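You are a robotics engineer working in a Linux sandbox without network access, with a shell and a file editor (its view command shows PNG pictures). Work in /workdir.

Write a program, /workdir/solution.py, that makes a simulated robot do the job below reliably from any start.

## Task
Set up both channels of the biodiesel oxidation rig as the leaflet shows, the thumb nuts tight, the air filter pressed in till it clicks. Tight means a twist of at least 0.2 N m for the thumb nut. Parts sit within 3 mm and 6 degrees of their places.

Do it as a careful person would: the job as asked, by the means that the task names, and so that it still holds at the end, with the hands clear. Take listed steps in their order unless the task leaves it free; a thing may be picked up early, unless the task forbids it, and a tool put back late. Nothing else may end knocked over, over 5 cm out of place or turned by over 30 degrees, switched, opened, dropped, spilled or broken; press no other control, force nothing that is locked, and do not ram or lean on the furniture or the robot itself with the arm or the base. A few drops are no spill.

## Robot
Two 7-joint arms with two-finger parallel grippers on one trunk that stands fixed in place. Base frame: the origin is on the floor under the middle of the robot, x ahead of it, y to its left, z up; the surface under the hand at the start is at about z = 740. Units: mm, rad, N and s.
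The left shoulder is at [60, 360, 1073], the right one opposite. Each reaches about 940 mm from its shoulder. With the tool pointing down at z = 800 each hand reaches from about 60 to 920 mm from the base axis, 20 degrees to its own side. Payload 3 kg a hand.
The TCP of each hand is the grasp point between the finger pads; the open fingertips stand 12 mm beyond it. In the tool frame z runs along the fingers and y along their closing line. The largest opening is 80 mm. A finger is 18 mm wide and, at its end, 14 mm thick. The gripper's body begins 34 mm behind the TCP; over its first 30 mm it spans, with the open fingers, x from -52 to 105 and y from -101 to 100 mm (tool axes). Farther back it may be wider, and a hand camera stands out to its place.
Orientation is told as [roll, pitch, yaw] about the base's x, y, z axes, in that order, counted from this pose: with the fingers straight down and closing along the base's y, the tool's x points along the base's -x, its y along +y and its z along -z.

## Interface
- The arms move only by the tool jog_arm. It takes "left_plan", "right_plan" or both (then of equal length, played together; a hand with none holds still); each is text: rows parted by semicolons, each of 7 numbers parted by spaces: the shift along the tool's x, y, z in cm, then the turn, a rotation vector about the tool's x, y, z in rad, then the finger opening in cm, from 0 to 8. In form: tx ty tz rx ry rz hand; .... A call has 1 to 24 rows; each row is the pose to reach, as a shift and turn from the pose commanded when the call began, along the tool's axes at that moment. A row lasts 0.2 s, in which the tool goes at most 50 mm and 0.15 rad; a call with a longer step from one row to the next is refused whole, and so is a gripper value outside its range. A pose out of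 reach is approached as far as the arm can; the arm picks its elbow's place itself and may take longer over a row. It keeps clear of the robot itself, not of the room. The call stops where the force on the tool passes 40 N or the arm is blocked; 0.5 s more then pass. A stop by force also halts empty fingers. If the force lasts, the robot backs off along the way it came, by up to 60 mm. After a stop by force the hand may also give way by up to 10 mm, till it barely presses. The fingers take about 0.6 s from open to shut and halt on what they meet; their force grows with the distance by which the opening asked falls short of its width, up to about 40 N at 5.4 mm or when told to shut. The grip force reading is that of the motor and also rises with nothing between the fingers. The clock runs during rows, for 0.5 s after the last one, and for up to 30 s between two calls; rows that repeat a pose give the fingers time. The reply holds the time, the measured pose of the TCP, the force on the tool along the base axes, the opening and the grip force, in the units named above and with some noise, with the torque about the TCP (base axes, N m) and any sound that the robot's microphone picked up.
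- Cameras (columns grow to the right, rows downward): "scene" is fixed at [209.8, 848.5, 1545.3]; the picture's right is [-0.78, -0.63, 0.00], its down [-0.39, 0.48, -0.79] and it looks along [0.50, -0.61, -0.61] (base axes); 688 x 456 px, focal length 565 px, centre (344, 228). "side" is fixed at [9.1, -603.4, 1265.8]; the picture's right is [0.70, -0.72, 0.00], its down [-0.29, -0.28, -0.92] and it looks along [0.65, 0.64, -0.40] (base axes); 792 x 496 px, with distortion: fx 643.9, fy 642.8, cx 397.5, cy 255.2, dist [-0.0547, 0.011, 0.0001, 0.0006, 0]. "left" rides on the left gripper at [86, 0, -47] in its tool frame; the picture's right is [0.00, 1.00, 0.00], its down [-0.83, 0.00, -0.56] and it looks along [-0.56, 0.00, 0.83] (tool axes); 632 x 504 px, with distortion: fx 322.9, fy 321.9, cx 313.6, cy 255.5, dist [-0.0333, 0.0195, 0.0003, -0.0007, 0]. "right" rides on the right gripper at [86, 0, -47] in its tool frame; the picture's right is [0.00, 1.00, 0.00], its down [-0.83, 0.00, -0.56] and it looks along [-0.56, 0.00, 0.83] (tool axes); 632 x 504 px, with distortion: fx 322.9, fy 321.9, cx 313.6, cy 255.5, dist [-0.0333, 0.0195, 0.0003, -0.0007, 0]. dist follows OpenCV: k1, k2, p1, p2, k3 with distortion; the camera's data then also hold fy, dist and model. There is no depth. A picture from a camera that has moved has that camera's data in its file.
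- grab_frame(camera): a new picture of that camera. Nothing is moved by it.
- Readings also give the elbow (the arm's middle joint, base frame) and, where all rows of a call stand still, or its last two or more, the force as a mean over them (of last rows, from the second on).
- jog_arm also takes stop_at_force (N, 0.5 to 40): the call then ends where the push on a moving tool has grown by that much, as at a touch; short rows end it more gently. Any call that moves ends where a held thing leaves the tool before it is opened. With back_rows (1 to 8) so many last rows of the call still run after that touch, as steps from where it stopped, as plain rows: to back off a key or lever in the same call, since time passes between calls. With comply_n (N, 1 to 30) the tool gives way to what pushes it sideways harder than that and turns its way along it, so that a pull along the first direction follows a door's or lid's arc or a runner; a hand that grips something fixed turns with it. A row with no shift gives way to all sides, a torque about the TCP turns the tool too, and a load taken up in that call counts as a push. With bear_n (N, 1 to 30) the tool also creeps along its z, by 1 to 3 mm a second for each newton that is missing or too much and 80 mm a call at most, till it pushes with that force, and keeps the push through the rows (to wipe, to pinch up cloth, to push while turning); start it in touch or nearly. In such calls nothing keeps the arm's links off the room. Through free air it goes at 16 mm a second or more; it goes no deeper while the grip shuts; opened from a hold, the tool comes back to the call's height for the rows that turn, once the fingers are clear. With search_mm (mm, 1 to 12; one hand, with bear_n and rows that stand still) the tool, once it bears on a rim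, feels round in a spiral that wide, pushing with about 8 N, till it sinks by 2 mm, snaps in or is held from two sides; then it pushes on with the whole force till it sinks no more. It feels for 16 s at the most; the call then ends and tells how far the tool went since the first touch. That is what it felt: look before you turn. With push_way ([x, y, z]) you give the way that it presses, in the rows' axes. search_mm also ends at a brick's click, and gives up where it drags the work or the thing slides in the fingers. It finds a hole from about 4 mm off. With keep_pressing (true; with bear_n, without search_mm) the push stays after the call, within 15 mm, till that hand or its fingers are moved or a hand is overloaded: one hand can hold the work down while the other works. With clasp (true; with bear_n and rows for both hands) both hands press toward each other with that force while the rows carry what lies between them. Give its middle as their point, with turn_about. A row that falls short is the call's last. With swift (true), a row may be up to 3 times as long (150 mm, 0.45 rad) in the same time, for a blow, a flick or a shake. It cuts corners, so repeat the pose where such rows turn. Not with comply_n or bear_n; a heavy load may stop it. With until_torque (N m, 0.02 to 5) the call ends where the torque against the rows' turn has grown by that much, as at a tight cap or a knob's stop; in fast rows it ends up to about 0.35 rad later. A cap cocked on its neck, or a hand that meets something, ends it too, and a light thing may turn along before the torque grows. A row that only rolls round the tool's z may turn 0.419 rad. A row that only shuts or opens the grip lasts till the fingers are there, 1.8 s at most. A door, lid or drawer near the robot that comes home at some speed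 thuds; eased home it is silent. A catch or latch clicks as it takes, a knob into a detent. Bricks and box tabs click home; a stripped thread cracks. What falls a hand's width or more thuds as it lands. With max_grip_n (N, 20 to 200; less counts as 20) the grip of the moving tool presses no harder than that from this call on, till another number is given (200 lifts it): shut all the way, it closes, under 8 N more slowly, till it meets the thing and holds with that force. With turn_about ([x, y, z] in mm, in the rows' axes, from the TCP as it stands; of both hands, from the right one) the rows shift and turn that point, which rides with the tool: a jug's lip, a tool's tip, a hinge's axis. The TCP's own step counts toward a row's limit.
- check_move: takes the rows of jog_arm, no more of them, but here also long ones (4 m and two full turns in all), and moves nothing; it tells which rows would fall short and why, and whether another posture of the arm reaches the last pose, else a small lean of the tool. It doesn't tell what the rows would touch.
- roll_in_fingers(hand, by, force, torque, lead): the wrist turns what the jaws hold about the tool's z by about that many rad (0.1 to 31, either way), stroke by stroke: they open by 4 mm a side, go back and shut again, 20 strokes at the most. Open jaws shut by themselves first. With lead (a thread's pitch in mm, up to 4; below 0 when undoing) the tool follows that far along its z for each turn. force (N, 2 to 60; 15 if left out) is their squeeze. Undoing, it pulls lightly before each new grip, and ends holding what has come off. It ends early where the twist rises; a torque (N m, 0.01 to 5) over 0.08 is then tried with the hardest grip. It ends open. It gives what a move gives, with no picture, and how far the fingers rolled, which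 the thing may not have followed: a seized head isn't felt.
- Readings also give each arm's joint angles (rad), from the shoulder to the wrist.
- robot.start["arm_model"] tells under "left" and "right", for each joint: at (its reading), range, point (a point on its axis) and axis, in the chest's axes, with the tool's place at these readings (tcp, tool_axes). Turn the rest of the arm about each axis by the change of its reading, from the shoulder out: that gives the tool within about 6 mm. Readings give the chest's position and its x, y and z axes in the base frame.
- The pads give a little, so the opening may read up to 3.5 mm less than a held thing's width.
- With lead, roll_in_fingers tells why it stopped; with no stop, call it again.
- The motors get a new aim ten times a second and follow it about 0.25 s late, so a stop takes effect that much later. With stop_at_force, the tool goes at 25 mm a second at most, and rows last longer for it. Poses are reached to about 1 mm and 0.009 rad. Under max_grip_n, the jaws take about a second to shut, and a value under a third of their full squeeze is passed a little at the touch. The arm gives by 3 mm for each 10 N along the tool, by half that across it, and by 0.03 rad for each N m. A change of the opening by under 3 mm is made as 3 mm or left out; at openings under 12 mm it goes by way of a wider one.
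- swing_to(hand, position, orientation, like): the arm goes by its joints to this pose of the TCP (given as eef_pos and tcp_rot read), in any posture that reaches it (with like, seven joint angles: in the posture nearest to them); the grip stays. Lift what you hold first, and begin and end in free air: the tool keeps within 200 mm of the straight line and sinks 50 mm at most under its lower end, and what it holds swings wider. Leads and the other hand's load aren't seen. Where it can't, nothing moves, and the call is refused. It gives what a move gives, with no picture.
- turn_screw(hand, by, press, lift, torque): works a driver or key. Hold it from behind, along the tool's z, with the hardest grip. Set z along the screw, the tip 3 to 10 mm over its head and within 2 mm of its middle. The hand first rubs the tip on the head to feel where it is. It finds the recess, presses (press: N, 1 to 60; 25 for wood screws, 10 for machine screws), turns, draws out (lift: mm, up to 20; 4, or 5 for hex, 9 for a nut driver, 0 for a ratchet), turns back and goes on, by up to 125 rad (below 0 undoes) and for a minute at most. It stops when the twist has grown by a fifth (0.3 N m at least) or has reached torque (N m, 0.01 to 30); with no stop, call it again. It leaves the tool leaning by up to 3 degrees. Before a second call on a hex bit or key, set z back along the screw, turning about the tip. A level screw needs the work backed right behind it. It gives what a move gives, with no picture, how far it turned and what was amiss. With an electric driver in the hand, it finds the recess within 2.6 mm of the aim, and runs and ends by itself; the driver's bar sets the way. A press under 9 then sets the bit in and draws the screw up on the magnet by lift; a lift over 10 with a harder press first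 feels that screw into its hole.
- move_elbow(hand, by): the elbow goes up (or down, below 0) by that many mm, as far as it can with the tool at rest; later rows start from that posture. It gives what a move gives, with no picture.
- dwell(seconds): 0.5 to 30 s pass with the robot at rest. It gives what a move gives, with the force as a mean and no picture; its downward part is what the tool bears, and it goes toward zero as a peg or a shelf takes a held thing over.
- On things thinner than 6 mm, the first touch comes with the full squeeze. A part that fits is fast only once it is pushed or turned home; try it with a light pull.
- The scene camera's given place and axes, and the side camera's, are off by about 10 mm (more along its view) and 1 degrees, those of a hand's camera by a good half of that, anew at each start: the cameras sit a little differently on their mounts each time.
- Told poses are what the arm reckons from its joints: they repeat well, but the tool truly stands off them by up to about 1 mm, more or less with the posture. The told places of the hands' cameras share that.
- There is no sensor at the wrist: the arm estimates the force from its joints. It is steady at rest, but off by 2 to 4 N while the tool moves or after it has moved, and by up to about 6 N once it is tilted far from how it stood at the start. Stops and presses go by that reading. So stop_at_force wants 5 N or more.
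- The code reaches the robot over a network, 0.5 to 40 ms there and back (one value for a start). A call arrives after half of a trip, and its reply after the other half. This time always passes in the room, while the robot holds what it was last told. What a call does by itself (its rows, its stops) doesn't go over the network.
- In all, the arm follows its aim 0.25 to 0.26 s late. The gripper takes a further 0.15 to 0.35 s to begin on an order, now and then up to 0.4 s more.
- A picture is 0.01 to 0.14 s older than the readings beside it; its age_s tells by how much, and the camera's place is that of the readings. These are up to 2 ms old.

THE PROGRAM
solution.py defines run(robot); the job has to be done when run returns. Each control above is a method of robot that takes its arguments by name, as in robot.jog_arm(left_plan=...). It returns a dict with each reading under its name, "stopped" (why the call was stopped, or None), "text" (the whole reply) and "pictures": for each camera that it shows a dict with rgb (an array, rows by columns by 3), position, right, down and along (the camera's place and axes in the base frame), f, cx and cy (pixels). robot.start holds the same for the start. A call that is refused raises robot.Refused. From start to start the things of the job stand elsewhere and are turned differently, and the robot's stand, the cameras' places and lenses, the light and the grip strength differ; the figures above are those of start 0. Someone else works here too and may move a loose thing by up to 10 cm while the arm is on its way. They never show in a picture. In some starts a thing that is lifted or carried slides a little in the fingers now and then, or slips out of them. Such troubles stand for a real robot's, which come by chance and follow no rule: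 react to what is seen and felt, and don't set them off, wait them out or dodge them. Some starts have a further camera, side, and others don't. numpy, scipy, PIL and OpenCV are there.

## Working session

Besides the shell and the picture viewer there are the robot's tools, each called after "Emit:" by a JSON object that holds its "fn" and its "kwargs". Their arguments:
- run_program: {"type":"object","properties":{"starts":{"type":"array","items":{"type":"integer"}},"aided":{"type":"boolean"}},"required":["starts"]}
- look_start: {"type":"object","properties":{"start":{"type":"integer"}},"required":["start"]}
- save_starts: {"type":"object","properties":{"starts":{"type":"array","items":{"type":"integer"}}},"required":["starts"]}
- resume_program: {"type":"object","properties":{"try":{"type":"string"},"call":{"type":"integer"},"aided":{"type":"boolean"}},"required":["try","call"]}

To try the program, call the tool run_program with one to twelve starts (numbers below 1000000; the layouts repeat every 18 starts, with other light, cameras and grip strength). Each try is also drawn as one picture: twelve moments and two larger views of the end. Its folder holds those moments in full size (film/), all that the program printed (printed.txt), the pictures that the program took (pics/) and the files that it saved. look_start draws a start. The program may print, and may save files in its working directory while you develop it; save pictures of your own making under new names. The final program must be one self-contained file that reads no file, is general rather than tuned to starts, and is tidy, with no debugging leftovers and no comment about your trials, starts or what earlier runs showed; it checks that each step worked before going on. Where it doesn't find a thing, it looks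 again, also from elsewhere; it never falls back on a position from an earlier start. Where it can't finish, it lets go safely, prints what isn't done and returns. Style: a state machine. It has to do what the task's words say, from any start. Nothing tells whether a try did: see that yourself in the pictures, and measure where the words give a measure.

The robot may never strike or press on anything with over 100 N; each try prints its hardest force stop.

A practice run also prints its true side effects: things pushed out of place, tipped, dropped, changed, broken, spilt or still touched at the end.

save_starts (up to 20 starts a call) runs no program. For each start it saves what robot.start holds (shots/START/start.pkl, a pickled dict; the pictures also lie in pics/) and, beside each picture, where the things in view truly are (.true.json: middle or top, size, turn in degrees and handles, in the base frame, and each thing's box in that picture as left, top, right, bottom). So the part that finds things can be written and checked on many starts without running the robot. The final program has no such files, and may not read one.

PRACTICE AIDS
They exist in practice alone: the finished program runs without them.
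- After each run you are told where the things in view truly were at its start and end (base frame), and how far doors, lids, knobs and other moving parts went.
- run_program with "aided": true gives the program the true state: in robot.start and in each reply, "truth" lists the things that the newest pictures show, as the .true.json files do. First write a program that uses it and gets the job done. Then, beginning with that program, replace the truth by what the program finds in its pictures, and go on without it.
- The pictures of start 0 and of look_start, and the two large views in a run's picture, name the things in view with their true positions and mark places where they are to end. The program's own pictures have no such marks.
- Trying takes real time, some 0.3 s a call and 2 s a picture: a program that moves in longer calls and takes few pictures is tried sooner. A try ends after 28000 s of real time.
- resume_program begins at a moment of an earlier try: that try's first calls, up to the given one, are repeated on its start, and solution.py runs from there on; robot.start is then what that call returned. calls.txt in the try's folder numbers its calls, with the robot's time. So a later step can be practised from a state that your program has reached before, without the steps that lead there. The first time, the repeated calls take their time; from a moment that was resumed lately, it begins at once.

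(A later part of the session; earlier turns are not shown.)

```bash
cd /workdir && cat src/f_job.py
```

```text
# ---------------------------------------------------------------- the job

CHANNELS = {1: " of channel A", -1: " of channel B", 0: ""}
STEPS = [("filter", 0), ("probe", 0), ("sleeve", -1), ("sleeve", 1), ("tube", -1), ("tube", 1), ("cup", 1), ("cup", -1),
         ("cover", -1), ("cover", 1), ("head", 1), ("head", -1), ("nut", -1), ("nut", 1), ("lance", -1), ("lance", 1),
         ("electrode", 1), ("electrode", -1), ("bridge", 1), ("bridge", -1)]
LOOSE = ("cover", "head", "cup", "sleeve", "nut")
LEAST_SHARE = {"tube": 0.3, "cup": 0.3, "nut": 0.65, "sleeve": 0.52}
THREAD_PITCH = 1.25
NUT_TORQUE = 0.35


def note(*words):
    pass


class Part(Body):
    def __init__(self, name, T):
        super().__init__(SHAPES[name], T)
        self.name, self.kind = name, KINDS[name]
        self.step = None

    @property
    def least_share(self):
        return LEAST_SHARE.get(self.name, 0.5)


def spanning(a, b, offset):
    """The upright pose whose x axis runs from a to b, with their middle at offset on it."""
    return pose(*(a + b) / 2, np.arctan2(b[1] - a[1], b[0] - a[0])) @ pose(-offset)


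def upright(T):
    return pose(*T[:3, 3], yaw_of(T))


class Job:
    """The state machine. Each state is a method that returns the next one."""

    def __init__(self, robot):
        self.robot = robot
        self.arms = {side: Arm(robot, name) for side, name in ((1, "left"), (-1, "right"))}
        self.arm = None
        self.rig, self.racks, self.parts = None, [], []
        self.todo = list(STEPS)
        self.part = self.take = self.put = self.held = None
        self.tries, self.width, self.shifting = 0, 0.0, False

    def run(self, state=None):
        state = state or self.find_rig
        while state:
            note("STATE", state.__name__, self)
            state = state()

    # ---- what is known

    @property
    def scene(self):
        return [self.rig] + self.racks + self.parts

    def others(self):
        return [body for body in self.scene if body is not self.part]

    def placed(self, name, side):
        return next(part for part in self.parts if part.step == (name, side))

    def seat(self, name, side):
        """The pose that a part has when it is home."""
        rig = self.rig.T
        if name in ("lance", "electrode", "bridge"):
            head, cover = self.placed("head", side).T, self.placed("cover", side).T
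            if name == "lance":
                return spanning(apply(head, (-7, 0, 15)), apply(rig, (PORT_X, side * PORT_Y, 141)), 25) @ pose(z=-105)
            if name == "bridge":
                return spanning(apply(head, (7, 0, 15)), apply(cover, (12, 0, 23)), 0) @ pose(z=-14)
            return pose(*apply(cover, (-9, 0, 15 - 58)))
        return rig @ {"filter": pose(AIR_X, 0, DECK - 12), "probe": pose(PROBE_X, 0, DECK - 30),
                      "sleeve": pose(0, side * WELL_Y, 9), "tube": pose(0, side * WELL_Y, 13),
                      "cup": pose(0, side * RING_Y, DECK), "cover": pose(0, side * RING_Y, 118, -side * np.pi / 2),
                      "head": pose(0, side * WELL_Y, 126, side * np.pi / 2), "nut": pose(0, side * POST_Y, 141)}[name]

    def on_bench(self, body):
        """Whether a body stands clear of the rig and the racks."""
        for fixed in [self.rig] + self.racks:
            p = apply(inv(fixed.T), body.T[:3, 3])[:2]
            if ((p > fixed.shape.lo[:2] - 8) & (p < fixed.shape.hi[:2] + 8)).all():
                return False
        return all(np.linalg.norm((part.T - body.T)[:2, 3]) > 24 for part in self.parts)

    # ---- moving and looking

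    def use(self, arm):
        """Make this the working arm, with the other one out of its way."""
        if arm is not self.arm:
            self.rest(self.arms[-arm.side])
        self.arm = arm

    def rest(self, arm):
        self.travel(arm, tool_pose(arm.shoulder + (400, 40 * arm.side, -30)))

    def travel(self, arm, target, load=None):
        arm.local = arm.frame
        points = obstacles(self.others() if load else self.scene)
        return arm.move(*plan_way(arm, target, points, load), step=35 if load else 48)

    def aim_camera(self, arm, spot, distance, yaw, pitch=0.0):
        T = tool_pose((0, 0, 0), yaw, pitch)
        camera = T @ MOUNT
        T[:3, 3] = spot - camera[:3, 3] - distance * camera[:3, 2]
        self.travel(arm, T)
        return arm.look()

    def look(self, arm, hosts=()):
        """A picture, with its place set right by the fixed things in it."""
        view = arm.look()
        if self.held is not None:
            self.part.T = view.T @ inv(arm.mount) @ self.held
        unknowns = [Unknown([view], ARM_PLAY)] + [Unknown([h], (0.5, 0.5, 0.2, 0.003, 0.003, 0.02)) for h in hosts]
        before = view.T
        shares, seen = fit([view], [self.rig] + self.racks + list(hosts), unknowns, self.scene, (4, 2.5, 2, 1.5))
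        note("look", untwist(inv(before) @ view.T) * [1, 1, 1, 1e3, 1e3, 1e3], shares, seen, *[u.value for u in unknowns[1:]])
        arm.trust(view)
        return view

    # ---- states: getting to know the bench

    def find_rig(self):
        turns = [pose(yaw=a) for a in np.arange(-0.48, 0.5, 0.06)]
        places = [(x, y, BENCH) for x in range(560, 900, 100) for y in range(-300, 301, 100)]
        for arm in self.arms.values():
            view = arm.view_of(self.robot.start["pictures"][arm.name])
            found = seek([view], SHAPES["rig"], [], places, turns, 52, 6, (10, 10, 10, 0.03, 0.03, 0.05))
            if found and found[0][0] > 0.65:
                self.rig = Body(SHAPES["rig"], upright(found[0][1].T))
                self.rig.T[2, 3] = BENCH
                return self.survey
        return self.finish

    def survey(self):
        for arm in self.arms.values():
            self.use(arm)
            views = self.calibrate(arm)
            for x, y in ((-130, 200), (-110, 330)):
                self.travel(arm, self.rig.T @ tool_pose((x, y * arm.side, 250)))
                views.append(self.look(arm))
            self.find_parts(arm, views)
        return self.choose

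    def calibrate(self, arm):
        sightings = []
        spot = apply(self.rig.T, (-5, 25 * arm.side, 70))
        ahead = arm.azimuth(spot)
        for back, distance, yaw, pitch in ((0, 250, ahead + 1.4 * arm.side, 0), (0, 240, ahead, -0.45),
                                           (0, 250, ahead - 1.4 * arm.side, 0), (50, 290, 0, 0)):
            view = self.aim_camera(arm, spot - (back, 0, 0), distance, yaw, pitch)
            found = seek([view], SHAPES["rig"], [], [self.rig.T[:3, 3]], [pose(yaw=yaw_of(self.rig.T))], 30, 3,
                         (10, 10, 10, 0.03, 0.03, 0.03), heights=(-8, 0, 8))
            sightings += [(view, body) for share, body in found if share > 0.6]
        told = arm.calibrate(sightings)
        if arm.side == 1:
            self.rig.T = told
        arm.frame = arm.local = self.rig.T @ inv(told)
        note("calibrated", len(sightings), untwist(inv(MOUNT) @ arm.mount), untwist(told))
        view = sightings[-1][0]
        view.T = arm.frame @ view.T
        return [view]

    def find_parts(self, arm, views):
        places = [apply(self.rig.T, (x, y * arm.side, 0)) for x in range(-200, 180, 60) for y in range(-60, 540, 60)]
        for name in SLOTS:
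            if any(rack.shape is SHAPES[name] for rack in self.racks):
                continue
            turns = [pose(yaw=yaw_of(self.rig.T) + a) for a in np.arange(-0.3, 0.31, 0.075)]
            for share, found in seek(views[1:], full_rack(name), self.scene, places, turns, 30, 6, (6, 6, 0, 0, 0, 0.05)):
                note(name, share, untwist(found.T))
                if share > 0.5 and np.sign(found.T[1, 3] - self.rig.T[1, 3]) == arm.side:
                    self.racks.append(Body(SHAPES[name], found.T))
                    self.parts += [Part(kind, found.T @ slot) for kind, slot in SLOTS[name]]
        for name in LOOSE:
            missing = 2 - sum(part.name == name for part in self.parts)
            turns = [pose(yaw=a) for a in (np.arange(0, 6.2, 0.3) if KINDS[name].facings else [0])]
            for share, found in seek(views, SHAPES[name], self.scene, places, turns, 30, 3,
                                     (4, 4, 0, 0, 0, 0.15 * (len(turns) > 1)), missing, allowed=self.on_bench):
                part = Part(name, found.T)
                note(name, share, untwist(found.T))
                if share > part.least_share:
                    self.parts.append(part)

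    # ---- states: one part

    def choose(self):
        if not self.todo:
            return self.finish
        name, side = self.todo[0]
        free = [part for part in self.parts if part.name == name and part.step is None]
        for part in sorted(free, key=lambda part: -side * part.T[1, 3]):
            self.part = part
            own = side or -1
            for arm in self.arms[own], self.arms[-own]:
                if self.plan(arm):
                    self.use(arm)
                    return self.approach
        return self.finish

    def plan(self, arm):
        """Choose the hold; a flat part that lies too near to something is first moved to a free spot."""
        part, seat, points = self.part, self.seat(*self.todo[0]), obstacles(self.others())
        hold = plan_hold(arm, part.kind, part.T, seat, points)
        self.shifting = hold is None
        if hold:
            self.take, self.put, self.width = *hold, part.kind.width
        elif part.name in ("cover", "head"):
            for y in range(230, 380, 30):
                spot = self.rig.T @ pose(-110, y * arm.side, 0, yaw_of(inv(self.rig.T) @ seat))
                if clearance(points, spot, np.r_[part.shape.lo, part.shape.hi][None]) > 15 and plan_hold(arm, part.kind, spot, seat, points):
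                    hold = plan_shift(arm, part, spot, points)
                    if hold:
                        self.take, self.put, self.width = hold
                        break
        if hold:
            note("plan", arm.name, self.shifting, self.take[:3, 3], heading(self.take), self.put[:3, 3], heading(self.put), np.pi - lean_of(self.put))
        return hold is not None

    def approach(self):
        arm, part = self.arm, self.part
        arm.opening = min(self.width + 16, WIDE_OPEN)
        self.travel(arm, raised(self.take, 50))
        view = self.look(arm)
        before = part.T
        racked = part.name not in LOOSE
        spread = (2, 2, 0.3 * racked, 0.03 * racked, 0.03 * racked, 0.1 * bool(part.kind.facings))
        found = seek([view], part.shape, self.others(), [before[:3, 3]], [pose(*-before[:3, 3]) @ before], 6, 1.5, spread)
        note("located", *[(s, untwist(inv(before) @ b.T)) for s, b in found])
        if not found or found[0][0] < part.least_share:
            turns = [pose(yaw=a) for a in (np.arange(0, 6.2, 0.2) if part.kind.facings else [0])]
            places = before[:3, 3] + grid(100, 40)
            found = seek([view], part.shape, self.others(), places, turns, 20, 2.5, spread)
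            note("relocated", *[(s, untwist(inv(before) @ b.T)) for s, b in found])
            if not found or found[0][0] < part.least_share:
                return self.finish
            part.T = found[0][1].T
            return self.choose
        part.T = found[0][1].T
        self.take = part.T @ inv(before) @ self.take
        return self.grasp

    def grasp(self):
        arm, part = self.arm, self.part
        arm.opening = min(self.width + TAKE, WIDE_OPEN)
        top = apply(part.T, part.shape.hi)[2]
        arm.move(raised(self.take, top + 18 - self.take[2, 3]))
        stopped = arm.move(self.take, step=6, stop_at_force=8)
        note("down", stopped, untwist(inv(self.take) @ arm.tool))
        if stopped:
            return self.finish
        arm.grip(0)
        note("gap", arm.gap, arm.force)
        if self.shifting:
            return self.shift
        if not -4 < arm.gap - part.kind.width < 2:
            return self.finish
        view = self.look(arm)
        tool = view.T @ inv(arm.mount)
        standing = Unknown([part], (1, 1, 0.1, 0.02 * (part.name not in LOOSE), 0.02 * (part.name not in LOOSE), 0.05), inv(part.T) @ pose(*apply(part.T, part.kind.grip)))
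        shares, seen = fit([view], [part], [standing], self.scene, (8, 5, 3, 2, 1.5))
        self.held = inv(tool) @ part.T
        note("gripped", shares, seen, standing.value, apply(self.held, part.kind.grip))
        return self.carry

    def shift(self):
        arm, part = self.arm, self.part
        load = Body(part.shape, inv(self.take) @ part.T)
        arm.move(raised(arm.goal, 12))
        self.travel(arm, raised(self.put, 12), load)
        arm.move(self.put, step=2, stop_at_force=8)
        part.T = upright(self.put @ load.T)
        arm.grip(self.width + TAKE)
        arm.move(raised(arm.goal, 40))
        return self.choose

    def home(self):
        """The tool's pose that brings the held part to its seat."""
        seat = self.seat(*self.todo[0])
        if self.part.kind.facings:
            options = [seat] + [seat @ pose(yaw=np.pi)] * (self.part.name == "bridge")
            return min((T @ inv(self.held) for T in options), key=lambda T: abs(wrap(heading(T) - heading(self.put))))
        return seat @ pose(yaw=heading(self.put) - heading(seat @ inv(self.held))) @ inv(self.held)

    def hosts(self):
        name, side = self.todo[0]
        names = {"lance": ("head",), "electrode": ("cover",), "bridge": ("head", "cover")}.get(name, ())
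        return [self.placed(host, side) for host in names]

    def carry(self):
        arm, part = self.arm, self.part
        stopped = self.travel(arm, raised(self.home(), part.kind.entries[0] + 12), Body(part.shape, self.held))
        note("carried", stopped, arm.gap)
        if stopped:
            return self.finish
        self.tries = 0
        return self.align

    def align(self):
        arm, part = self.arm, self.part
        view = self.look(arm, self.hosts())
        tool = view.T @ inv(arm.mount)
        part.T = tool @ self.held
        slide = Unknown([part], (0.4, 0.3, 0.4, 0.005, 0.01, 0.01), inv(self.held))
        shares, seen = fit([view], [part], [slide], self.scene, (6, 4, 2.5, 2, 1.5))
        self.held = inv(tool) @ part.T
        note("in hand", shares, seen, slide.value * [1, 1, 1, 1e3, 1e3, 1e3], "off", (self.home() - tool)[:3, 3])
        return self.insert

    def lower(self, home, bottom, force=8):
        """Go down the seat's axis to bottom over home, slowly wherever the part enters something."""
        marks = self.part.kind.entries + (0,)
        height, poses = self.arm.goal[2, 3] - home[2, 3], []
        while height > bottom:
            ahead = [height - mark - 2.5 for mark in marks if height > mark - 2.5]
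            height = max(height - np.clip(min(ahead, default=0), 1.5, 25), bottom)
            poses.append(raised(home, height))
        return self.arm.play(poses, stop_at_force=force)

    def insert(self):
        arm, part = self.arm, self.part
        home = self.home()
        arm.move(raised(home, part.kind.entries[0] + 4))
        note("hover", (arm.tool @ self.held - home @ self.held)[:3, 3])
        for attempt in range(4):
            stopped = self.lower(home, -5)
            left = (arm.tool - home)[2, 3]
            note("lowered", stopped, (arm.tool @ self.held - home @ self.held)[:3, 3], arm.force)
            if left < (12 if part.name == "nut" else 2):
                return self.secure
            arm.look()
            arm.play([arm.goal] * 2, bear_n=10, search_mm=4, push_way=list(-arm.tool[2, :3]))
            note("searched", (arm.tool @ self.held - home @ self.held)[:3, 3], arm.force)
            if (arm.tool - home)[2, 3] > left - 1.5:
                break
            home = pose(*(arm.tool - home)[:2, 3]) @ home
        return self.secure if part.name == "filter" else self.finish

    def secure(self):
        arm, part = self.arm, self.part
        if part.name == "nut":
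            for _ in range(4):
                arm.read(self.robot.roll_in_fingers(hand=arm.name, by=31, force=15, torque=NUT_TORQUE, lead=THREAD_PITCH))
                arm.resync()
                note("rolled", arm.reply["text"].splitlines()[-1], (arm.tool - self.home())[:3, 3])
                if (arm.tool - self.home())[2, 3] < 1.5 or "twist" in arm.reply["text"]:
                    break
        if part.name == "filter":
            arm.play([arm.goal] * 6, bear_n=25, push_way=list(-arm.tool[2, :3]))
            note("pressed", (arm.tool - self.home())[:3, 3], arm.force)
            arm.play([raised(arm.goal, 1)])
        return self.release

    def release(self):
        arm, part = self.arm, self.part
        part.T = arm.tool @ self.held
        self.held = None
        arm.grip(part.kind.width + LET_GO)
        arm.move(raised(arm.goal, 45), step=15)
        return self.check

    def check(self):
        arm, part = self.arm, self.part
        seat = self.seat(*self.todo[0])
        view = self.look(arm)
        part.T = seat if part.name != "bridge" else upright(part.T)
        moved = Unknown([part], (1.5, 1.5, 1.5, 0.02, 0.02, 0.05))
        shares, seen = fit([view], [part], [moved], self.scene)
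        note("check", shares, seen, moved.value * [1, 1, 1, 1e3, 1e3, 1e3])
        part.T = upright(part.T)
        part.T[2, 3] = seat[2, 3]
        part.step = self.todo.pop(0)
        return self.choose

    def finish(self):
        for name, side in self.todo:
            print("Not done: the %s%s" % (KINDS[name].title, CHANNELS[side]))
        return None
```

```bash
cd /workdir && cat build.py dev/main.py dev/rec.py dev/x1.py off.py o7.py o8.py lib_dev.py; ls start0/pics runs/007_start0 runs/007_start0/*/ | head -80
```

```text
#!/usr/bin/env python3
"""build.py [--stop kind,side] [--resume RUN CALL [STATE]] [--extra file]"""
import sys, glob, pickle, base64
a=sys.argv[1:]; stop=None; res=None; extra=''
if '--stop' in a: k,s=a[a.index('--stop')+1].split(','); stop=(k,int(s))
if '--resume' in a:
    i=a.index('--resume'); run,call=a[i+1],int(a[i+2]); want=a[i+3] if len(a)>i+3 and not a[i+3].startswith('--') else None
    f=open(f'runs/{run}/states.pkl','rb')
    while True:
        n,state,blob=pickle.load(f)
        if n==call and want in (None,state): res=(n,state,base64.b64encode(blob).decode()); print('resume at',n,state); break
if '--extra' in a: extra=open(a[a.index('--extra')+1]).read()
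src=''.join(open(f).read() for f in sorted(glob.glob('src/[a-f]_*.py')))
src+=open('dev/rec.py').read()+'\nDEV_STOP=%r\nDEV_RESUME=%r\n'%(stop,res)+open('dev/main.py').read()+extra
compile(src,'solution.py','exec'); open('solution.py','w').write(src)

import io, base64, traceback
np.set_printoptions(precision=2, suppress=True, linewidth=220)
_G = globals(); _N = None; _R = None


class _P(pickle.Pickler):
    def persistent_id(self, o):
        if isinstance(o, Recorder): return ("robot",)
        if isinstance(o, type) and _G.get(o.__name__) is o: return ("class", o.__name__)
        if isinstance(o, Shape):
            for k, v in SHAPES.items():
                if v is o: return ("shape", k)
        if isinstance(o, Kind):
            for k, v in KINDS.items():
                if v is o: return ("kind", k)
        if isinstance(o, View): return ("none",)
        if isinstance(o, dict) and "pictures" in o and o["pictures"]: return ("none",)


class _U(pickle.Unpickler):
    def persistent_load(self, p):
        return {"robot": lambda: _R, "class": lambda: _G[p[1]], "shape": lambda: SHAPES[p[1]], "kind": lambda: KINDS[p[1]], "none": lambda: None}[p[0]]()


def note(*w):
    if w[0] == "STATE":
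        job = w[2]
        b = io.BytesIO(); _P(b, 4).dump(job)
        with open("states.pkl", "ab") as f: pickle.dump((_R.n, w[1], b.getvalue()), f)
        if w[1] == "choose":
            _N.write("=== %s call %d t=%.0f\n" % (job.todo[:1], _R.n, _R.t)); _N.flush()
            if job.todo and (job.todo[0] == DEV_STOP): job.todo = []
            return
        w = ("--", w[1])
    _N.write("%4d " % _R.n + " ".join("%.2f" % x if isinstance(x, float) else str(x) for x in w).replace("np.float64", "").replace("array", "") + "\n"); _N.flush()


def run(robot):
    global _N, _R
    _R = Recorder(robot); _N = open("notes.txt", "w")
    try:
        if DEV_RESUME:
            n, state, blob = DEV_RESUME
            _R.n = n
            job = _U(io.BytesIO(base64.b64decode(blob))).load()
            for k, v in vars(Job(_Blank(robot))).items():
                if not hasattr(job, k): setattr(job, k, v)
            job.run(getattr(job, state))
        else:
            Job(_R).run()
    except Exception:
        _N.write(traceback.format_exc()); _N.flush(); print(traceback.format_exc()[-600:])


class _Blank:
    def __init__(self, robot):
        p = dict(position=[0, 0, 0], right=[1, 0, 0], down=[0, 1, 0], along=[0, 0, 1])
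        self.start = dict(robot.start, pictures=dict(left=p, right=p), arm_model={n: dict(point=[[0, 0, 0]]) for n in ("left", "right")})
        for n in ("left", "right"):
            for k, v in (("_eef_pos", [0, 0, 0]), ("_tcp_rot", [0, 0, 0]), ("_finger_gap", 0), ("_force", [0, 0, 0]), ("_grasp_force", 0)): self.start.setdefault(n + k, v)
        self.start.setdefault("chest position", [0, 0, 0])


# ================================================================ dev recorder
import pickle, time as _time


class Recorder:
    def __init__(self, robot):
        self._r = robot; self.start = robot.start; self.Refused = robot.Refused; self.n = 0; self.t = robot.start.get("time_s", 0)
        self.log = open("log.txt", "w"); self.f = open("replies.pkl", "wb"); self._dump("start", {}, robot.start)

    def _dump(self, name, kw, o):
        o = dict(o); P = {}
        for c, p in o.get("pictures", {}).items():
            if c in ("left", "right"):
                p = dict(p); p["rgb"] = cv2.imencode(".png", np.asarray(p["rgb"]))[1]; P[c] = p
        o["pictures"] = P
        pickle.dump((name, kw, o), self.f); self.f.flush()

    def __getattr__(self, name):
        def call(**kw):
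            self.n += 1
            self.log.write("\n#%d %s %s\n" % (self.n, name, {k: (v if not isinstance(v, str) or len(v) < 20 else "%d rows ..%s" % (v.count(";") + 1, v.split(";")[-1])) for k, v in kw.items()}))
            o = getattr(self._r, name)(**kw)
            self.t = o.get("time_s", self.t)
            self.log.write(o.get("text", "") + "\nSTOPPED=%s KEYS=%s\n" % (o.get("stopped"), [k for k in o if not k.startswith(("left_", "right_", "chest")) and k not in ("text", "stopped", "time_s", "pictures")])); self.log.flush()
            self._dump(name, kw, o)
            return o
        return call


_plan, _carry = Job.plan, Job.carry
def plan(self, arm):
    if self.todo[0][0] == "filter":
        self.take = self.put = self.part.T @ tool_pose((0, 0, 56)); return True
    return _plan(self, arm)
def carry(self):
    arm = self.arm
    if self.todo[0][0] in ("filter", "probe"):
        at = arm.goal
        arm.move(raised(at, 55), step=15); arm.look(); note("PULLED", self.held.tolist())
        if self.todo[0][0] == "filter":
            arm.move(raised(at, 30), step=15); note(arm.move(at, step=3, stop_at_force=8), (arm.tool - at)[:3, 3])
            arm.grip(34); arm.move(raised(at, 50)); self.held = None; self.part.T = at @ inv(tool_pose((0, 0, 56))); self.todo.pop(0)
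            return self.choose
    return _carry(self)
Job.plan, Job.carry = plan, carry
# offline helpers
import pickle, json, time, sys, re, numpy as np, cv2, glob
from lib_dev import sheet, st
for f in sorted(glob.glob('src/[a-z]_*.py')): exec(compile(open(f).read(),f,'exec'))
np.set_printoptions(precision=2,suppress=True,linewidth=200)
def replies(run):
    out=[]; f=open(f'runs/{run}/replies.pkl','rb')
    while True:
        try: n,kw,o=pickle.load(f)
        except EOFError: break
        for p in o['pictures'].values(): p['rgb']=cv2.imdecode(p['rgb'],1)
        out.append((n,kw,o))
    return out
class Fake:
    def __init__(s,start): s.start=start
def draw(v,bodies,scene,s=2,crop=None):
    im=cv2.resize(v.rgb,None,fx=s,fy=s,interpolation=cv2.INTER_CUBIC); U=[np.zeros((0,2))]
    for b in bodies:
        i,_,px,_=v.edges_of(b,scene); U.append(px)
        for u in px: cv2.circle(im,tuple(int(x) for x in (u+.5)*s*16-8),14 if s<3 else 20,(255,0,255),-1,cv2.LINE_AA,4)
    U=np.vstack(U)
    if crop and len(U):
        lo=np.maximum((U.min(0)-crop)*s,0).astype(int); hi=((U.max(0)+crop)*s).astype(int); im=im[lo[1]:hi[1],lo[0]:hi[0]]
    return im
from off import *
import ast
def layout(i):
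    txt=re.split(r'\n(?=\d+ \[)','\n'+open('layouts.txt').read())[i+1]
    return [(m[0],ast.literal_eval(m[1]),float(m[2])) for m in re.findall(r"\('([a-z ]+)', (\([^)]*\))\) (-?[\d.]+)",txt)]
def mkjob(i):
    d=st(i); job=Job(Fake(d)); job.rig=Body(SHAPES['rig'],pose(725,50,740))
    for n,T in (('glass rack',pose(776,341.5,740)),('electrode rack',pose(777,-245,740))):
        job.racks.append(Body(SHAPES[n],T)); job.parts+=[Part(k,T@s) for k,s in SLOTS[n]]
    for n,p,a in layout(i):
        k=n.split()[-1]
        if k in LOOSE: job.parts.append(Part(k,pose(p[0],p[1],740,np.radians(a) if k in('cover','head') else 0)@pose(-{'cover':11,'head':12.5}.get(k,0))))
    job.parts+=[Part('nut',pose(573,49,740)),Part('nut',pose(628,85,740))]
    job.use=lambda arm:setattr(job,'arm',arm)
    return job
if __name__=='__main__':
  for i in range(18):
    job=mkjob(i); job.todo.pop(0); out=[]
    while job.todo:
        t=time.time(); s=job.choose(); arm=job.arm; p=job.part; pts=obstacles(job.others()); B=hand_boxes(job.width+5); t=time.time()-t
        if s.__name__!='approach': print(i,'FAIL',job.todo[0],untwist(p.T)); break
        job.held=inv(job.take)@p.T; arm.aim=job.take; arm.opening=p.kind.width; t1=time.time()
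        c=clearance(pts,job.take,hand_boxes(job.width+10))
        if job.shifting:
            out.append('shift %s w%.0f clr%.1f'%(job.todo[0],job.width,c)); p.T=job.put@job.held; continue
        if c<5: out.append('%s clr %.1f'%(job.todo[0],c))
        if i==0:
          W=plan_way(arm,raised(job.home(),p.kind.entries[0]+12),pts,Body(p.shape,job.held))
          if len(job.todo)<13: print(job.todo[0],arm.name,'take yaw %4.0f clr %.1f sp %3.0f'%(np.degrees(heading(job.take)),c,arm.spare_reach(job.take)),'| put yaw %4.0f clr %.1f sp %3.0f'%(np.degrees(heading(job.put)),clearance(pts,job.put,B),arm.spare_reach(job.put)),'pitch %.2f'%untwist(pose(yaw=-heading(job.put))@job.put@DOWN)[4],'rise',(apply(inv(p.T),job.take[:3,3])-p.kind.grip)[2].round(1),'way',[(round(w[2,3]),round(arm.spare_reach(w))) for w in W],'t %.1f %.1f'%(t,time.time()-t1))
        p.T=job.home()@job.held; p.step=job.todo.pop(0)
        if i and p.step==('head',-1): break
    print(i,out)
exec(open('o7.py').read().split('job.use=')[0])
arm=job.arms[-1]; job.part=[p for p in job.parts if p.name=='filter'][0]; pts=obstacles(job.others()); seat=job.seat('filter',0); B=hand_boxes(32)
for rise in (4,6,8):
  for pitch in (-.08,-.12,-.16,-.2,-.24,-.3,.08,.12,.16,.2,.24,.3):
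    R=[]
    for yaw in np.radians(np.arange(-180,180,2)):
        T=seat@tool_pose((0,0,56+rise),yaw,pitch); sp=arm.spare_reach(T)
        if sp>0: R.append((round(clearance(pts,T,B),1),round(np.degrees(yaw)),round(sp),round(arm.spare_reach(raised(T,110)))))
    R.sort(reverse=True); print(rise,pitch,[tuple(map(float,r)) for r in R[:3]])
import pickle, json, numpy as np, cv2
def st(i): return pickle.load(open(f'shots/{i}/start.pkl','rb'))
def ld(run,name): return pickle.load(open(f'runs/{run}/{name}.pkl','rb'))
def sheet(ims,cols,out,s=1,flip=True,labels=None):
    L=[]
    for i,im in enumerate(ims):
        im=np.ascontiguousarray(im[::-1,::-1,::-1] if flip else im[:,:,::-1])
        im=cv2.resize(im,None,fx=s,fy=s,interpolation=cv2.INTER_CUBIC if s>1 else cv2.INTER_AREA)
        if labels: cv2.putText(im,str(labels[i]),(5,18),0,0.55,(0,255,255),2)
        L.append(im)
    H=max(i.shape[0] for i in L); W=max(i.shape[1] for i in L)
    L=[cv2.copyMakeBorder(i,0,H-i.shape[0],0,W-i.shape[1],0) for i in L]
    while len(L)%cols: L.append(np.zeros_like(L[0]))
    cv2.imwrite(out,np.vstack([np.hstack(L[r:r+cols]) for r in range(0,len(L),cols)]))
runs/007_start0:
calls.txt
film
film.png
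log.txt
pics
printed.txt
replies.pkl
solution.py

runs/007_start0/film/:
00_0s.png
01_7s.png
02_7s.png
03_13s.png
04_13s.png
05_19s.png
06_19s.png
07_27s.png
08_27s.png
09_33s.png
10_33s.png
11_35s.png

runs/007_start0/pics/:
000_left.json
000_left.png
000_right.json
000_right.png
000_scene.json
000_scene.png
000_side.json
000_side.png
003_left.json
003_left.png
006_left.json
006_left.png
008_left.json
008_left.png
011_left.json
011_left.png
013_left.json
013_left.png
015_left.json
015_left.png
019_right.json
019_right.png
021_right.json
021_right.png
024_right.json
024_right.png
026_right.json
026_right.png
029_right.json
029_right.png
031_right.json
031_right.png

start0/pics:
000_left.json
000_left.png
000_right.json
000_right.png
000_scene.json
000_scene.png
000_side.json
000_side.png
```

View /workdir/start0/pics/000_scene.png

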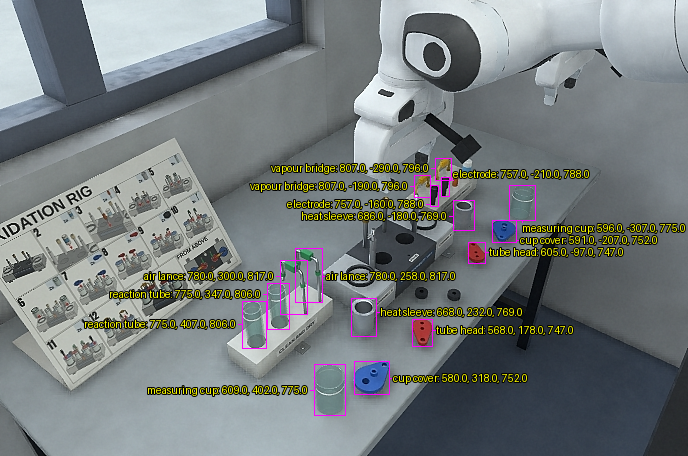

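```bash
cd /workdir && ls v | head -100; head -60 layouts.txt
```

```text
a.png
b.png
leaf0.png
leaf1.png
leaf2.png
leaf3.png
leaf4.png
leaf5.png
leaf6.png
sc0.png
sc1.png
0 ['scene', 'right', 'left', 'side'] [601.5, 224.9, 1118.8] [527.8, -179.0, 1127.2] [-0.0, 0.2, 1073.0] [1.0, 0.0, 0.0]
     ('air lance', (780.0, 258.0, 817.0)) 0.0 [60.0, 12.0, 147.0] [742.0, 891.0]
     ('air lance', (780.0, 300.0, 817.0)) 0.0 [60.0, 12.0, 147.0] [742.0, 891.0]
     ('cup cover', (580.0, 318.0, 752.0)) -95.0 [76.0, 54.0, 23.0] [740.0, 763.0]
     ('cup cover', (591.0, -207.0, 752.0)) 109.0 [76.0, 54.0, 23.0] [740.0, 763.0]
     ('electrode', (757.0, -210.0, 788.0)) -90.0 [18.0, 18.0, 84.0] [746.0, 830.0]
     ('electrode', (757.0, -160.0, 788.0)) -90.0 [18.0, 18.0, 84.0] [746.0, 830.0]
     ('heat sleeve', (668.0, 232.0, 769.0)) -104.0 [46.0, 46.0, 58.0] [740.0, 798.0]
     ('heat sleeve', (686.0, -180.0, 769.0)) -109.0 [46.0, 46.0, 58.0] [740.0, 798.0]
     ('measuring cup', (596.0, -307.0, 775.0)) -93.0 [50.0, 50.0, 70.0] [740.0, 810.0]
     ('measuring cup', (609.0, 402.0, 775.0)) -86.0 [50.0, 50.0, 70.0] [740.0, 810.0]
     ('reaction tube', (775.0, 347.0, 806.0)) -90.0 [32.0, 32.0, 120.0] [746.0, 866.0]
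     ('reaction tube', (775.0, 407.0, 806.0)) -90.0 [32.0, 32.0, 120.0] [746.0, 866.0]
     ('tube head', (568.0, 178.0, 747.0)) 124.0 [63.0, 38.0, 15.0] [740.0, 755.0]
     ('tube head', (605.0, -97.0, 747.0)) -49.0 [63.0, 38.0, 15.0] [740.0, 755.0]
     ('vapour bridge', (807.0, -290.0, 796.0)) -90.0 [66.0, 12.0, 56.0] [768.0, 824.0]
     ('vapour bridge', (807.0, -190.0, 796.0)) -90.0 [66.0, 12.0, 56.0] [768.0, 824.0]
1 ['scene', 'right', 'left', 'side'] [469.3, 250.6, 1064.4] [489.0, -191.6, 1081.5] [0.1, -0.1, 1073.2] [1.0, -0.0002, 0.0]
     ('air lance', (780.0, 258.0, 817.0)) 0.0 [60.0, 12.0, 147.0] [742.0, 891.0]
     ('air lance', (780.0, 300.0, 817.0)) 0.0 [60.0, 12.0, 147.0] [742.0, 891.0]
     ('cup cover', (590.0, -179.0, 752.0)) 67.0 [76.0, 54.0, 23.0] [740.0, 763.0]
     ('cup cover', (592.0, 290.0, 752.0)) -106.0 [76.0, 54.0, 23.0] [740.0, 763.0]
     ('electrode', (757.0, -210.0, 788.0)) -90.0 [18.0, 18.0, 84.0] [746.0, 830.0]
     ('electrode', (757.0, -160.0, 788.0)) -90.0 [18.0, 18.0, 84.0] [746.0, 830.0]
     ('heat sleeve', (682.0, -164.0, 769.0)) -86.0 [46.0, 46.0, 58.0] [740.0, 798.0]
     ('heat sleeve', (688.0, 245.0, 769.0)) -97.0 [46.0, 46.0, 58.0] [740.0, 798.0]
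     ('measuring cup', (635.0, -313.0, 775.0)) -94.0 [50.0, 50.0, 70.0] [740.0, 810.0]
     ('measuring cup', (652.0, 408.0, 775.0)) -83.0 [50.0, 50.0, 70.0] [740.0, 810.0]
     ('reaction tube', (775.0, 347.0, 806.0)) -90.0 [32.0, 32.0, 120.0] [746.0, 866.0]
     ('reaction tube', (775.0, 407.0, 806.0)) -90.0 [32.0, 32.0, 120.0] [746.0, 866.0]
     ('tube head', (563.0, 179.0, 747.0)) 111.0 [63.0, 38.0, 15.0] [740.0, 755.0]
     ('tube head', (586.0, -79.0, 747.0)) -89.0 [63.0, 38.0, 15.0] [740.0, 755.0]
     ('vapour bridge', (807.0, -290.0, 796.0)) -90.0 [66.0, 12.0, 56.0] [768.0, 824.0]
     ('vapour bridge', (807.0, -190.0, 796.0)) -90.0 [66.0, 12.0, 56.0] [768.0, 824.0]
2 ['scene', 'right', 'left', 'side'] [628.2, 265.3, 1115.0] [527.7, -184.6, 1117.4] [-0.0, -0.1, 1072.8] [1.0, 0.0, 0.0]
     ('air lance', (780.0, 258.0, 817.0)) 0.0 [60.0, 12.0, 147.0] [742.0, 891.0]
     ('air lance', (780.0, 300.0, 817.0)) 0.0 [60.0, 12.0, 147.0] [742.0, 891.0]
     ('cup cover', (592.0, -223.0, 752.0)) 95.0 [76.0, 54.0, 23.0] [740.0, 763.0]
     ('cup cover', (612.0, 293.0, 752.0)) -89.0 [76.0, 54.0, 23.0] [740.0, 763.0]
     ('electrode', (757.0, -210.0, 788.0)) -90.0 [18.0, 18.0, 84.0] [746.0, 830.0]
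     ('electrode', (757.0, -160.0, 788.0)) -90.0 [18.0, 18.0, 84.0] [746.0, 830.0]
     ('heat sleeve', (696.0, -159.0, 769.0)) -92.0 [46.0, 46.0, 58.0] [740.0, 798.0]
     ('heat sleeve', (703.0, 276.0, 769.0)) -101.0 [46.0, 46.0, 58.0] [740.0, 798.0]
     ('measuring cup', (646.0, 418.0, 775.0)) -111.0 [50.0, 50.0, 70.0] [740.0, 810.0]
     ('measuring cup', (673.0, -237.0, 775.0)) -93.0 [50.0, 50.0, 70.0] [740.0, 810.0]
     ('reaction tube', (775.0, 347.0, 806.0)) -90.0 [32.0, 32.0, 120.0] [746.0, 866.0]
     ('reaction tube', (775.0, 407.0, 806.0)) -90.0 [32.0, 32.0, 120.0] [746.0, 866.0]
     ('tube head', (557.0, 164.0, 747.0)) 91.0 [63.0, 38.0, 15.0] [740.0, 755.0]
     ('tube head', (579.0, -71.0, 747.0)) -60.0 [63.0, 38.0, 15.0] [740.0, 755.0]
     ('vapour bridge', (807.0, -290.0, 796.0)) -90.0 [66.0, 12.0, 56.0] [768.0, 824.0]
     ('vapour bridge', (807.0, -190.0, 796.0)) -90.0 [66.0, 12.0, 56.0] [768.0, 824.0]
3 ['scene', 'right', 'left', 'side'] [576.3, 297.6, 1146.0] [497.9, -271.9, 1130.4] [0.0, 0.1, 1072.9] [1.0, 0.0, 0.0]
     ('air lance', (780.0, 258.0, 817.0)) 0.0 [60.0, 12.0, 147.0] [742.0, 891.0]
     ('air lance', (780.0, 300.0, 817.0)) 0.0 [60.0, 12.0, 147.0] [742.0, 891.0]
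     ('cup cover', (585.0, 276.0, 752.0)) -104.0 [76.0, 54.0, 23.0] [740.0, 763.0]
     ('cup cover', (598.0, -186.0, 752.0)) 85.0 [76.0, 54.0, 23.0] [740.0, 763.0]
     ('electrode', (757.0, -210.0, 788.0)) -90.0 [18.0, 18.0, 84.0] [746.0, 830.0]
     ('electrode', (757.0, -160.0, 788.0)) -90.0 [18.0, 18.0, 84.0] [746.0, 830.0]
     ('heat sleeve', (679.0, -149.0, 769.0)) -83.0 [46.0, 46.0, 58.0] [740.0, 798.0]
     ('heat sleeve', (680.0, 238.0, 769.0)) -102.0 [46.0, 46.0, 58.0] [740.0, 798.0]
```

View /workdir/v/leaf1.png

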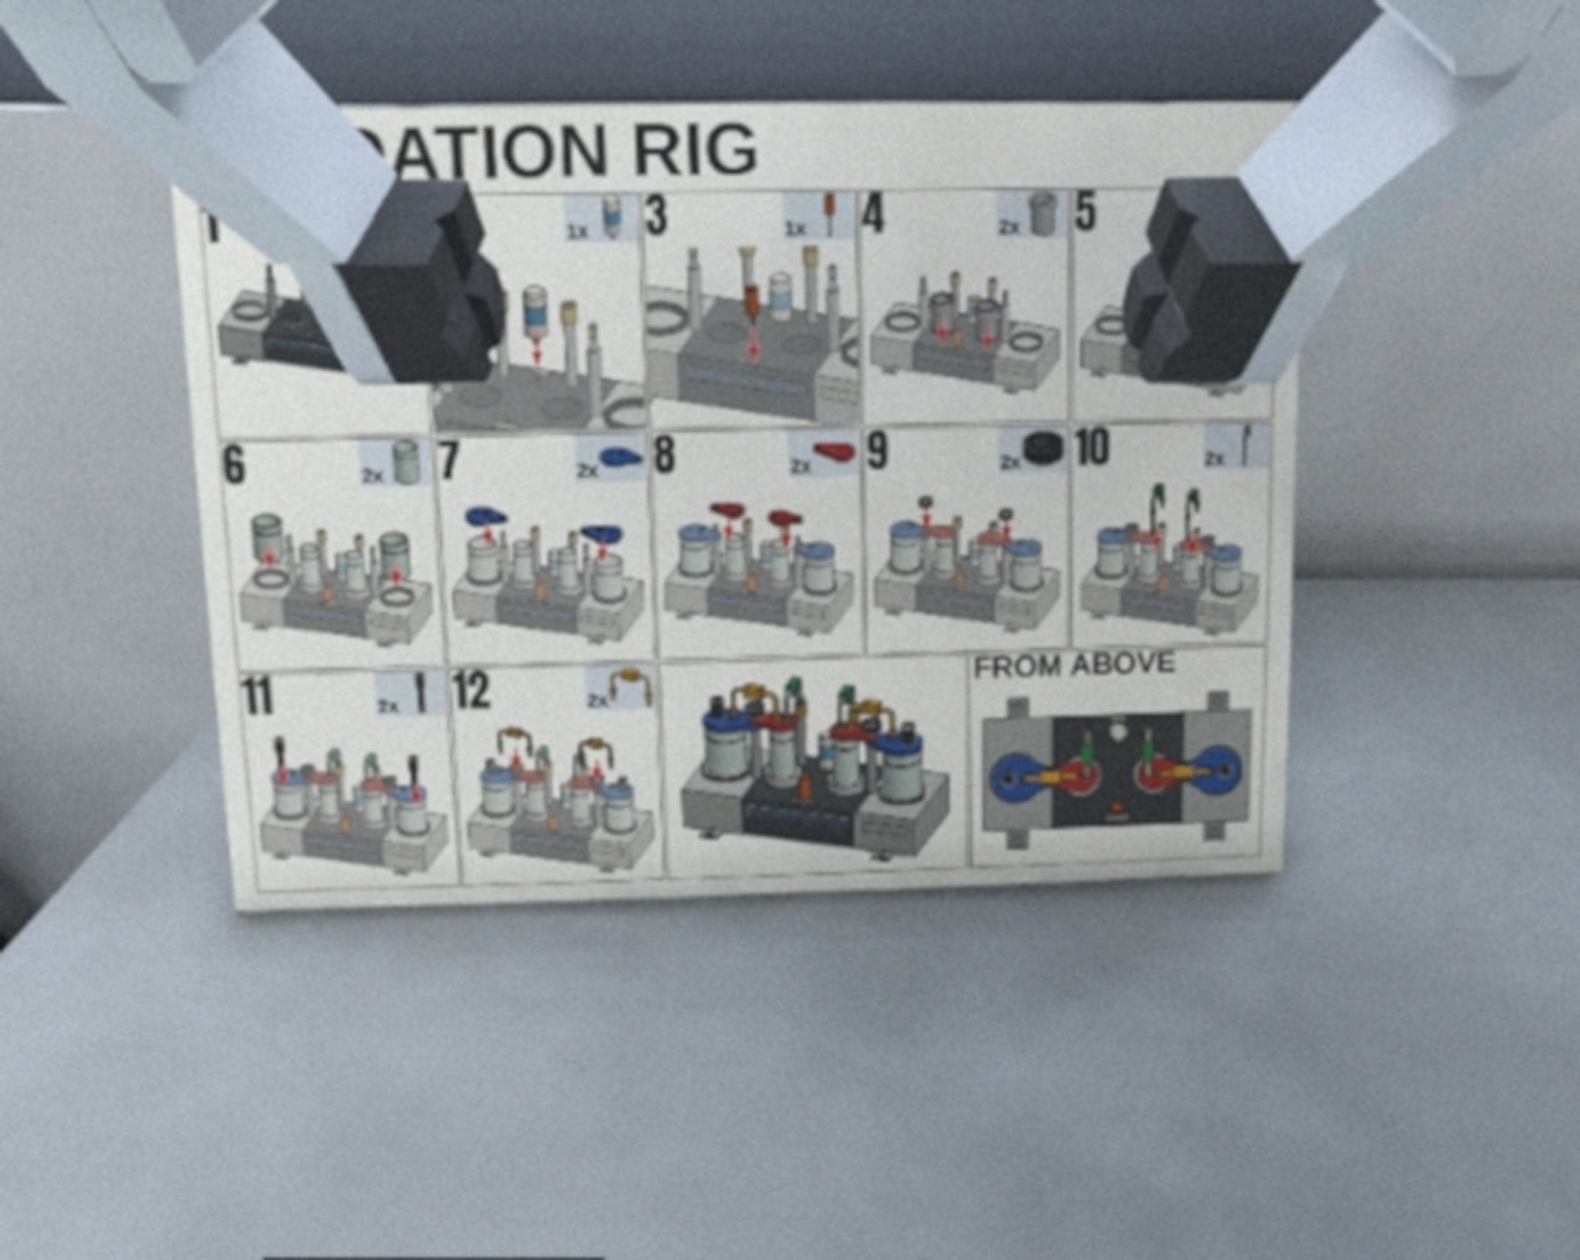

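```bash
cd /workdir && python3 -c "
import cv2
for n in ['leaf0','leaf1','leaf2','leaf3','leaf4','leaf5','leaf6','a','b']: print(n, cv2.imread(f'v/{n}.png').shape)
"; sed -n 1,30p runs/007_start0/log.txt; time python3 o7.py
```

```text
leaf0 (1260, 1580, 3)
leaf1 (1260, 1580, 3)
leaf2 (1260, 1580, 3)
leaf3 (1260, 1580, 3)
leaf4 (1260, 1580, 3)
leaf5 (1260, 1580, 3)
leaf6 (1260, 1580, 3)
a (1512, 1896, 3)
b (1134, 1896, 3)

#1 jog_arm {'right_plan': '5 rows .. 4.83346 -15.05838 6.72010 0.00065 -0.00001 0.00024 8.00000'}
time_s: 1.6
left_eef_pos: [601.5, 224.8, 1118.8]
left_tcp_rot: [0.0, 0.0, -0.002]
left_force: [0.4, -0.8, 0.9]
left_wrist_torque: [0.06, 0.08, -0.03]
left_finger_gap: 79.9
left_grasp_force: 0.0
left_joint angles: [0.134, 0.0, 0.11, 1.944, 0.0, 1.197, 0.244]
left_elbow: [139.9, 340.1, 1389.1]
right_eef_pos: [479.1, -329.2, 1060.1]
right_tcp_rot: [0.002, 0.0, 0.0]
right_force: [1.1, -2.1, 1.6]
right_wrist_torque: [0.21, 0.19, 0.04]
right_finger_gap: 79.9
right_grasp_force: 0.2
right_joint angles: [0.148, -0.374, -0.073, 2.494, -0.03, 1.021, 0.096]
right_elbow: [21.9, -371.9, 1397.0]
right joints allow a turn about the tool's z of: [2.094, -4.538]
chest position: [-0.0, 0.2, 1073.0]
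chest axes: [[1.0, -0.0001, 0.0], [0.0001, 1.0, 0.0], [0.0, 0.0, 1.0]]
STOPPED=None KEYS=["right joints allow a turn about the tool's z of"]

#2 jog_arm {'left_plan': '6 rows .. -3.54005 -14.85131 10.81059 0.00026 0.00079 -0.00105 8.00000'}
time_s: 3.5
left_eef_pos: [636.5, 75.8, 1010.4]
left_tcp_rot: [0.0, 0.0, -0.002]
left_force: [1.6, 0.3, 0.9]
left_wrist_torque: [-0.02, 0.16, -0.03]
('cover', -1) right take yaw  -71 clr 20.0 sp 241 | put yaw  -90 clr 4.6 sp  80 pitch 0.00 rise 0.0 way [(924, 250), (924, 78), (914, 79)] t 0.0 0.5
('cover', 1) left take yaw   85 clr 20.0 sp 272 | put yaw   90 clr 4.6 sp 114 pitch 0.00 rise 0.0 way [(924, 281), (924, 112), (914, 113)] t 0.0 0.5
('head', 1) left take yaw  -42 clr 20.0 sp 244 | put yaw  -76 clr 4.0 sp  90 pitch 0.00 rise 0.0 way [(925, 253), (925, 87), (914, 88)] t 0.0 0.3
('head', -1) right take yaw  145 clr 3.9 sp 215 | put yaw  104 clr 3.9 sp  27 pitch 0.32 rise 0.0 way [(925, 231), (925, 25), (914, 25)] t 0.2 0.2
('nut', -1) right take yaw   38 clr 15.4 sp 140 | put yaw   90 clr 5.1 sp  63 pitch 0.00 rise 0.0 way [(916, 149), (920, 61)] t 0.1 0.3
('nut', 1) left take yaw   -7 clr 5.0 sp 165 | put yaw  -90 clr 5.1 sp 102 pitch 0.00 rise 0.0 way [(916, 174), (920, 100)] t 0.3 0.2
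('lance', -1) left take yaw   -0 clr 3.3 sp 104 | put yaw   -0 clr 15.8 sp  56 pitch -0.12 rise 0.0 way [(1056, 79), (1056, 33), (1036, 38)] t 0.0 0.1
('lance', 1) left take yaw   -0 clr 20.0 sp  85 | put yaw   -0 clr 15.8 sp  62 pitch 0.00 rise 0.0 way [(1056, 57), (1056, 37), (1036, 43)] t 0.0 0.1
('electrode', 1) left take yaw  -38 clr 9.7 sp   8 | put yaw  -72 clr 7.0 sp 157 pitch -0.42 rise 2.0 way [(1018, 7), (1018, 145), (965, 154)] t 3.1 0.2
('electrode', -1) right take yaw   12 clr 18.7 sp  93 | put yaw   85 clr 8.0 sp  83 pitch 0.00 rise 0.0 way [(976, 84), (976, 75), (963, 77)] t 0.1 0.2
('bridge', 1) right take yaw   90 clr 7.0 sp  50 | put yaw   90 clr 6.1 sp  18 pitch -0.32 rise 0.0 way [(988, 44), (988, 12), (944, 16)] t 0.0 0.3
('bridge', -1) right take yaw  -90 clr 14.7 sp  55 | put yaw   90 clr 11.5 sp  61 pitch 0.00 rise 0.0 way [(988, 46), (988, 52), (944, 59)] t 0.0 0.5
0 ["('head', -1) clr 3.9", "('lance', -1) clr 3.3"]
1 ["shift ('head', -1) w63 clr20.0"]
2 FAIL ('sleeve', 1) [703. 276. 740.   0.   0.   0.]
2 []
3 ["('head', 1) clr 4.5", "shift ('head', -1) w63 clr8.0"]
4 ["('head', 1) clr 2.7", "('head', -1) clr 2.9"]
5 []
6 []
7 ["('head', 1) clr 4.7", "('head', -1) clr 3.2"]
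8 []
9 ["shift ('head', 1) w63 clr20.0"]
10 ["shift ('head', 1) w63 clr20.0", "shift ('head', -1) w63 clr20.0"]
11 []
12 ["('head', 1) clr 2.0", "('head', -1) clr 4.3"]
13 []
14 FAIL ('head', -1) [632.94 -45.07 740.     0.     0.    -1.06]
14 ["('head', 1) clr 4.7"]
15 ["shift ('head', -1) w63 clr20.0"]
16 ["('sleeve', 1) clr 4.2", "shift ('head', 1) w63 clr11.4"]
17 ["shift ('head', 1) w63 clr20.0", "('head', -1) clr 3.7"]
real	1m1.369s
user	0m59.724s
sys	0m0.444s
```

```bash
cd /workdir && python3 build.py --extra dev/x1.py
```

```text
(no output)
```

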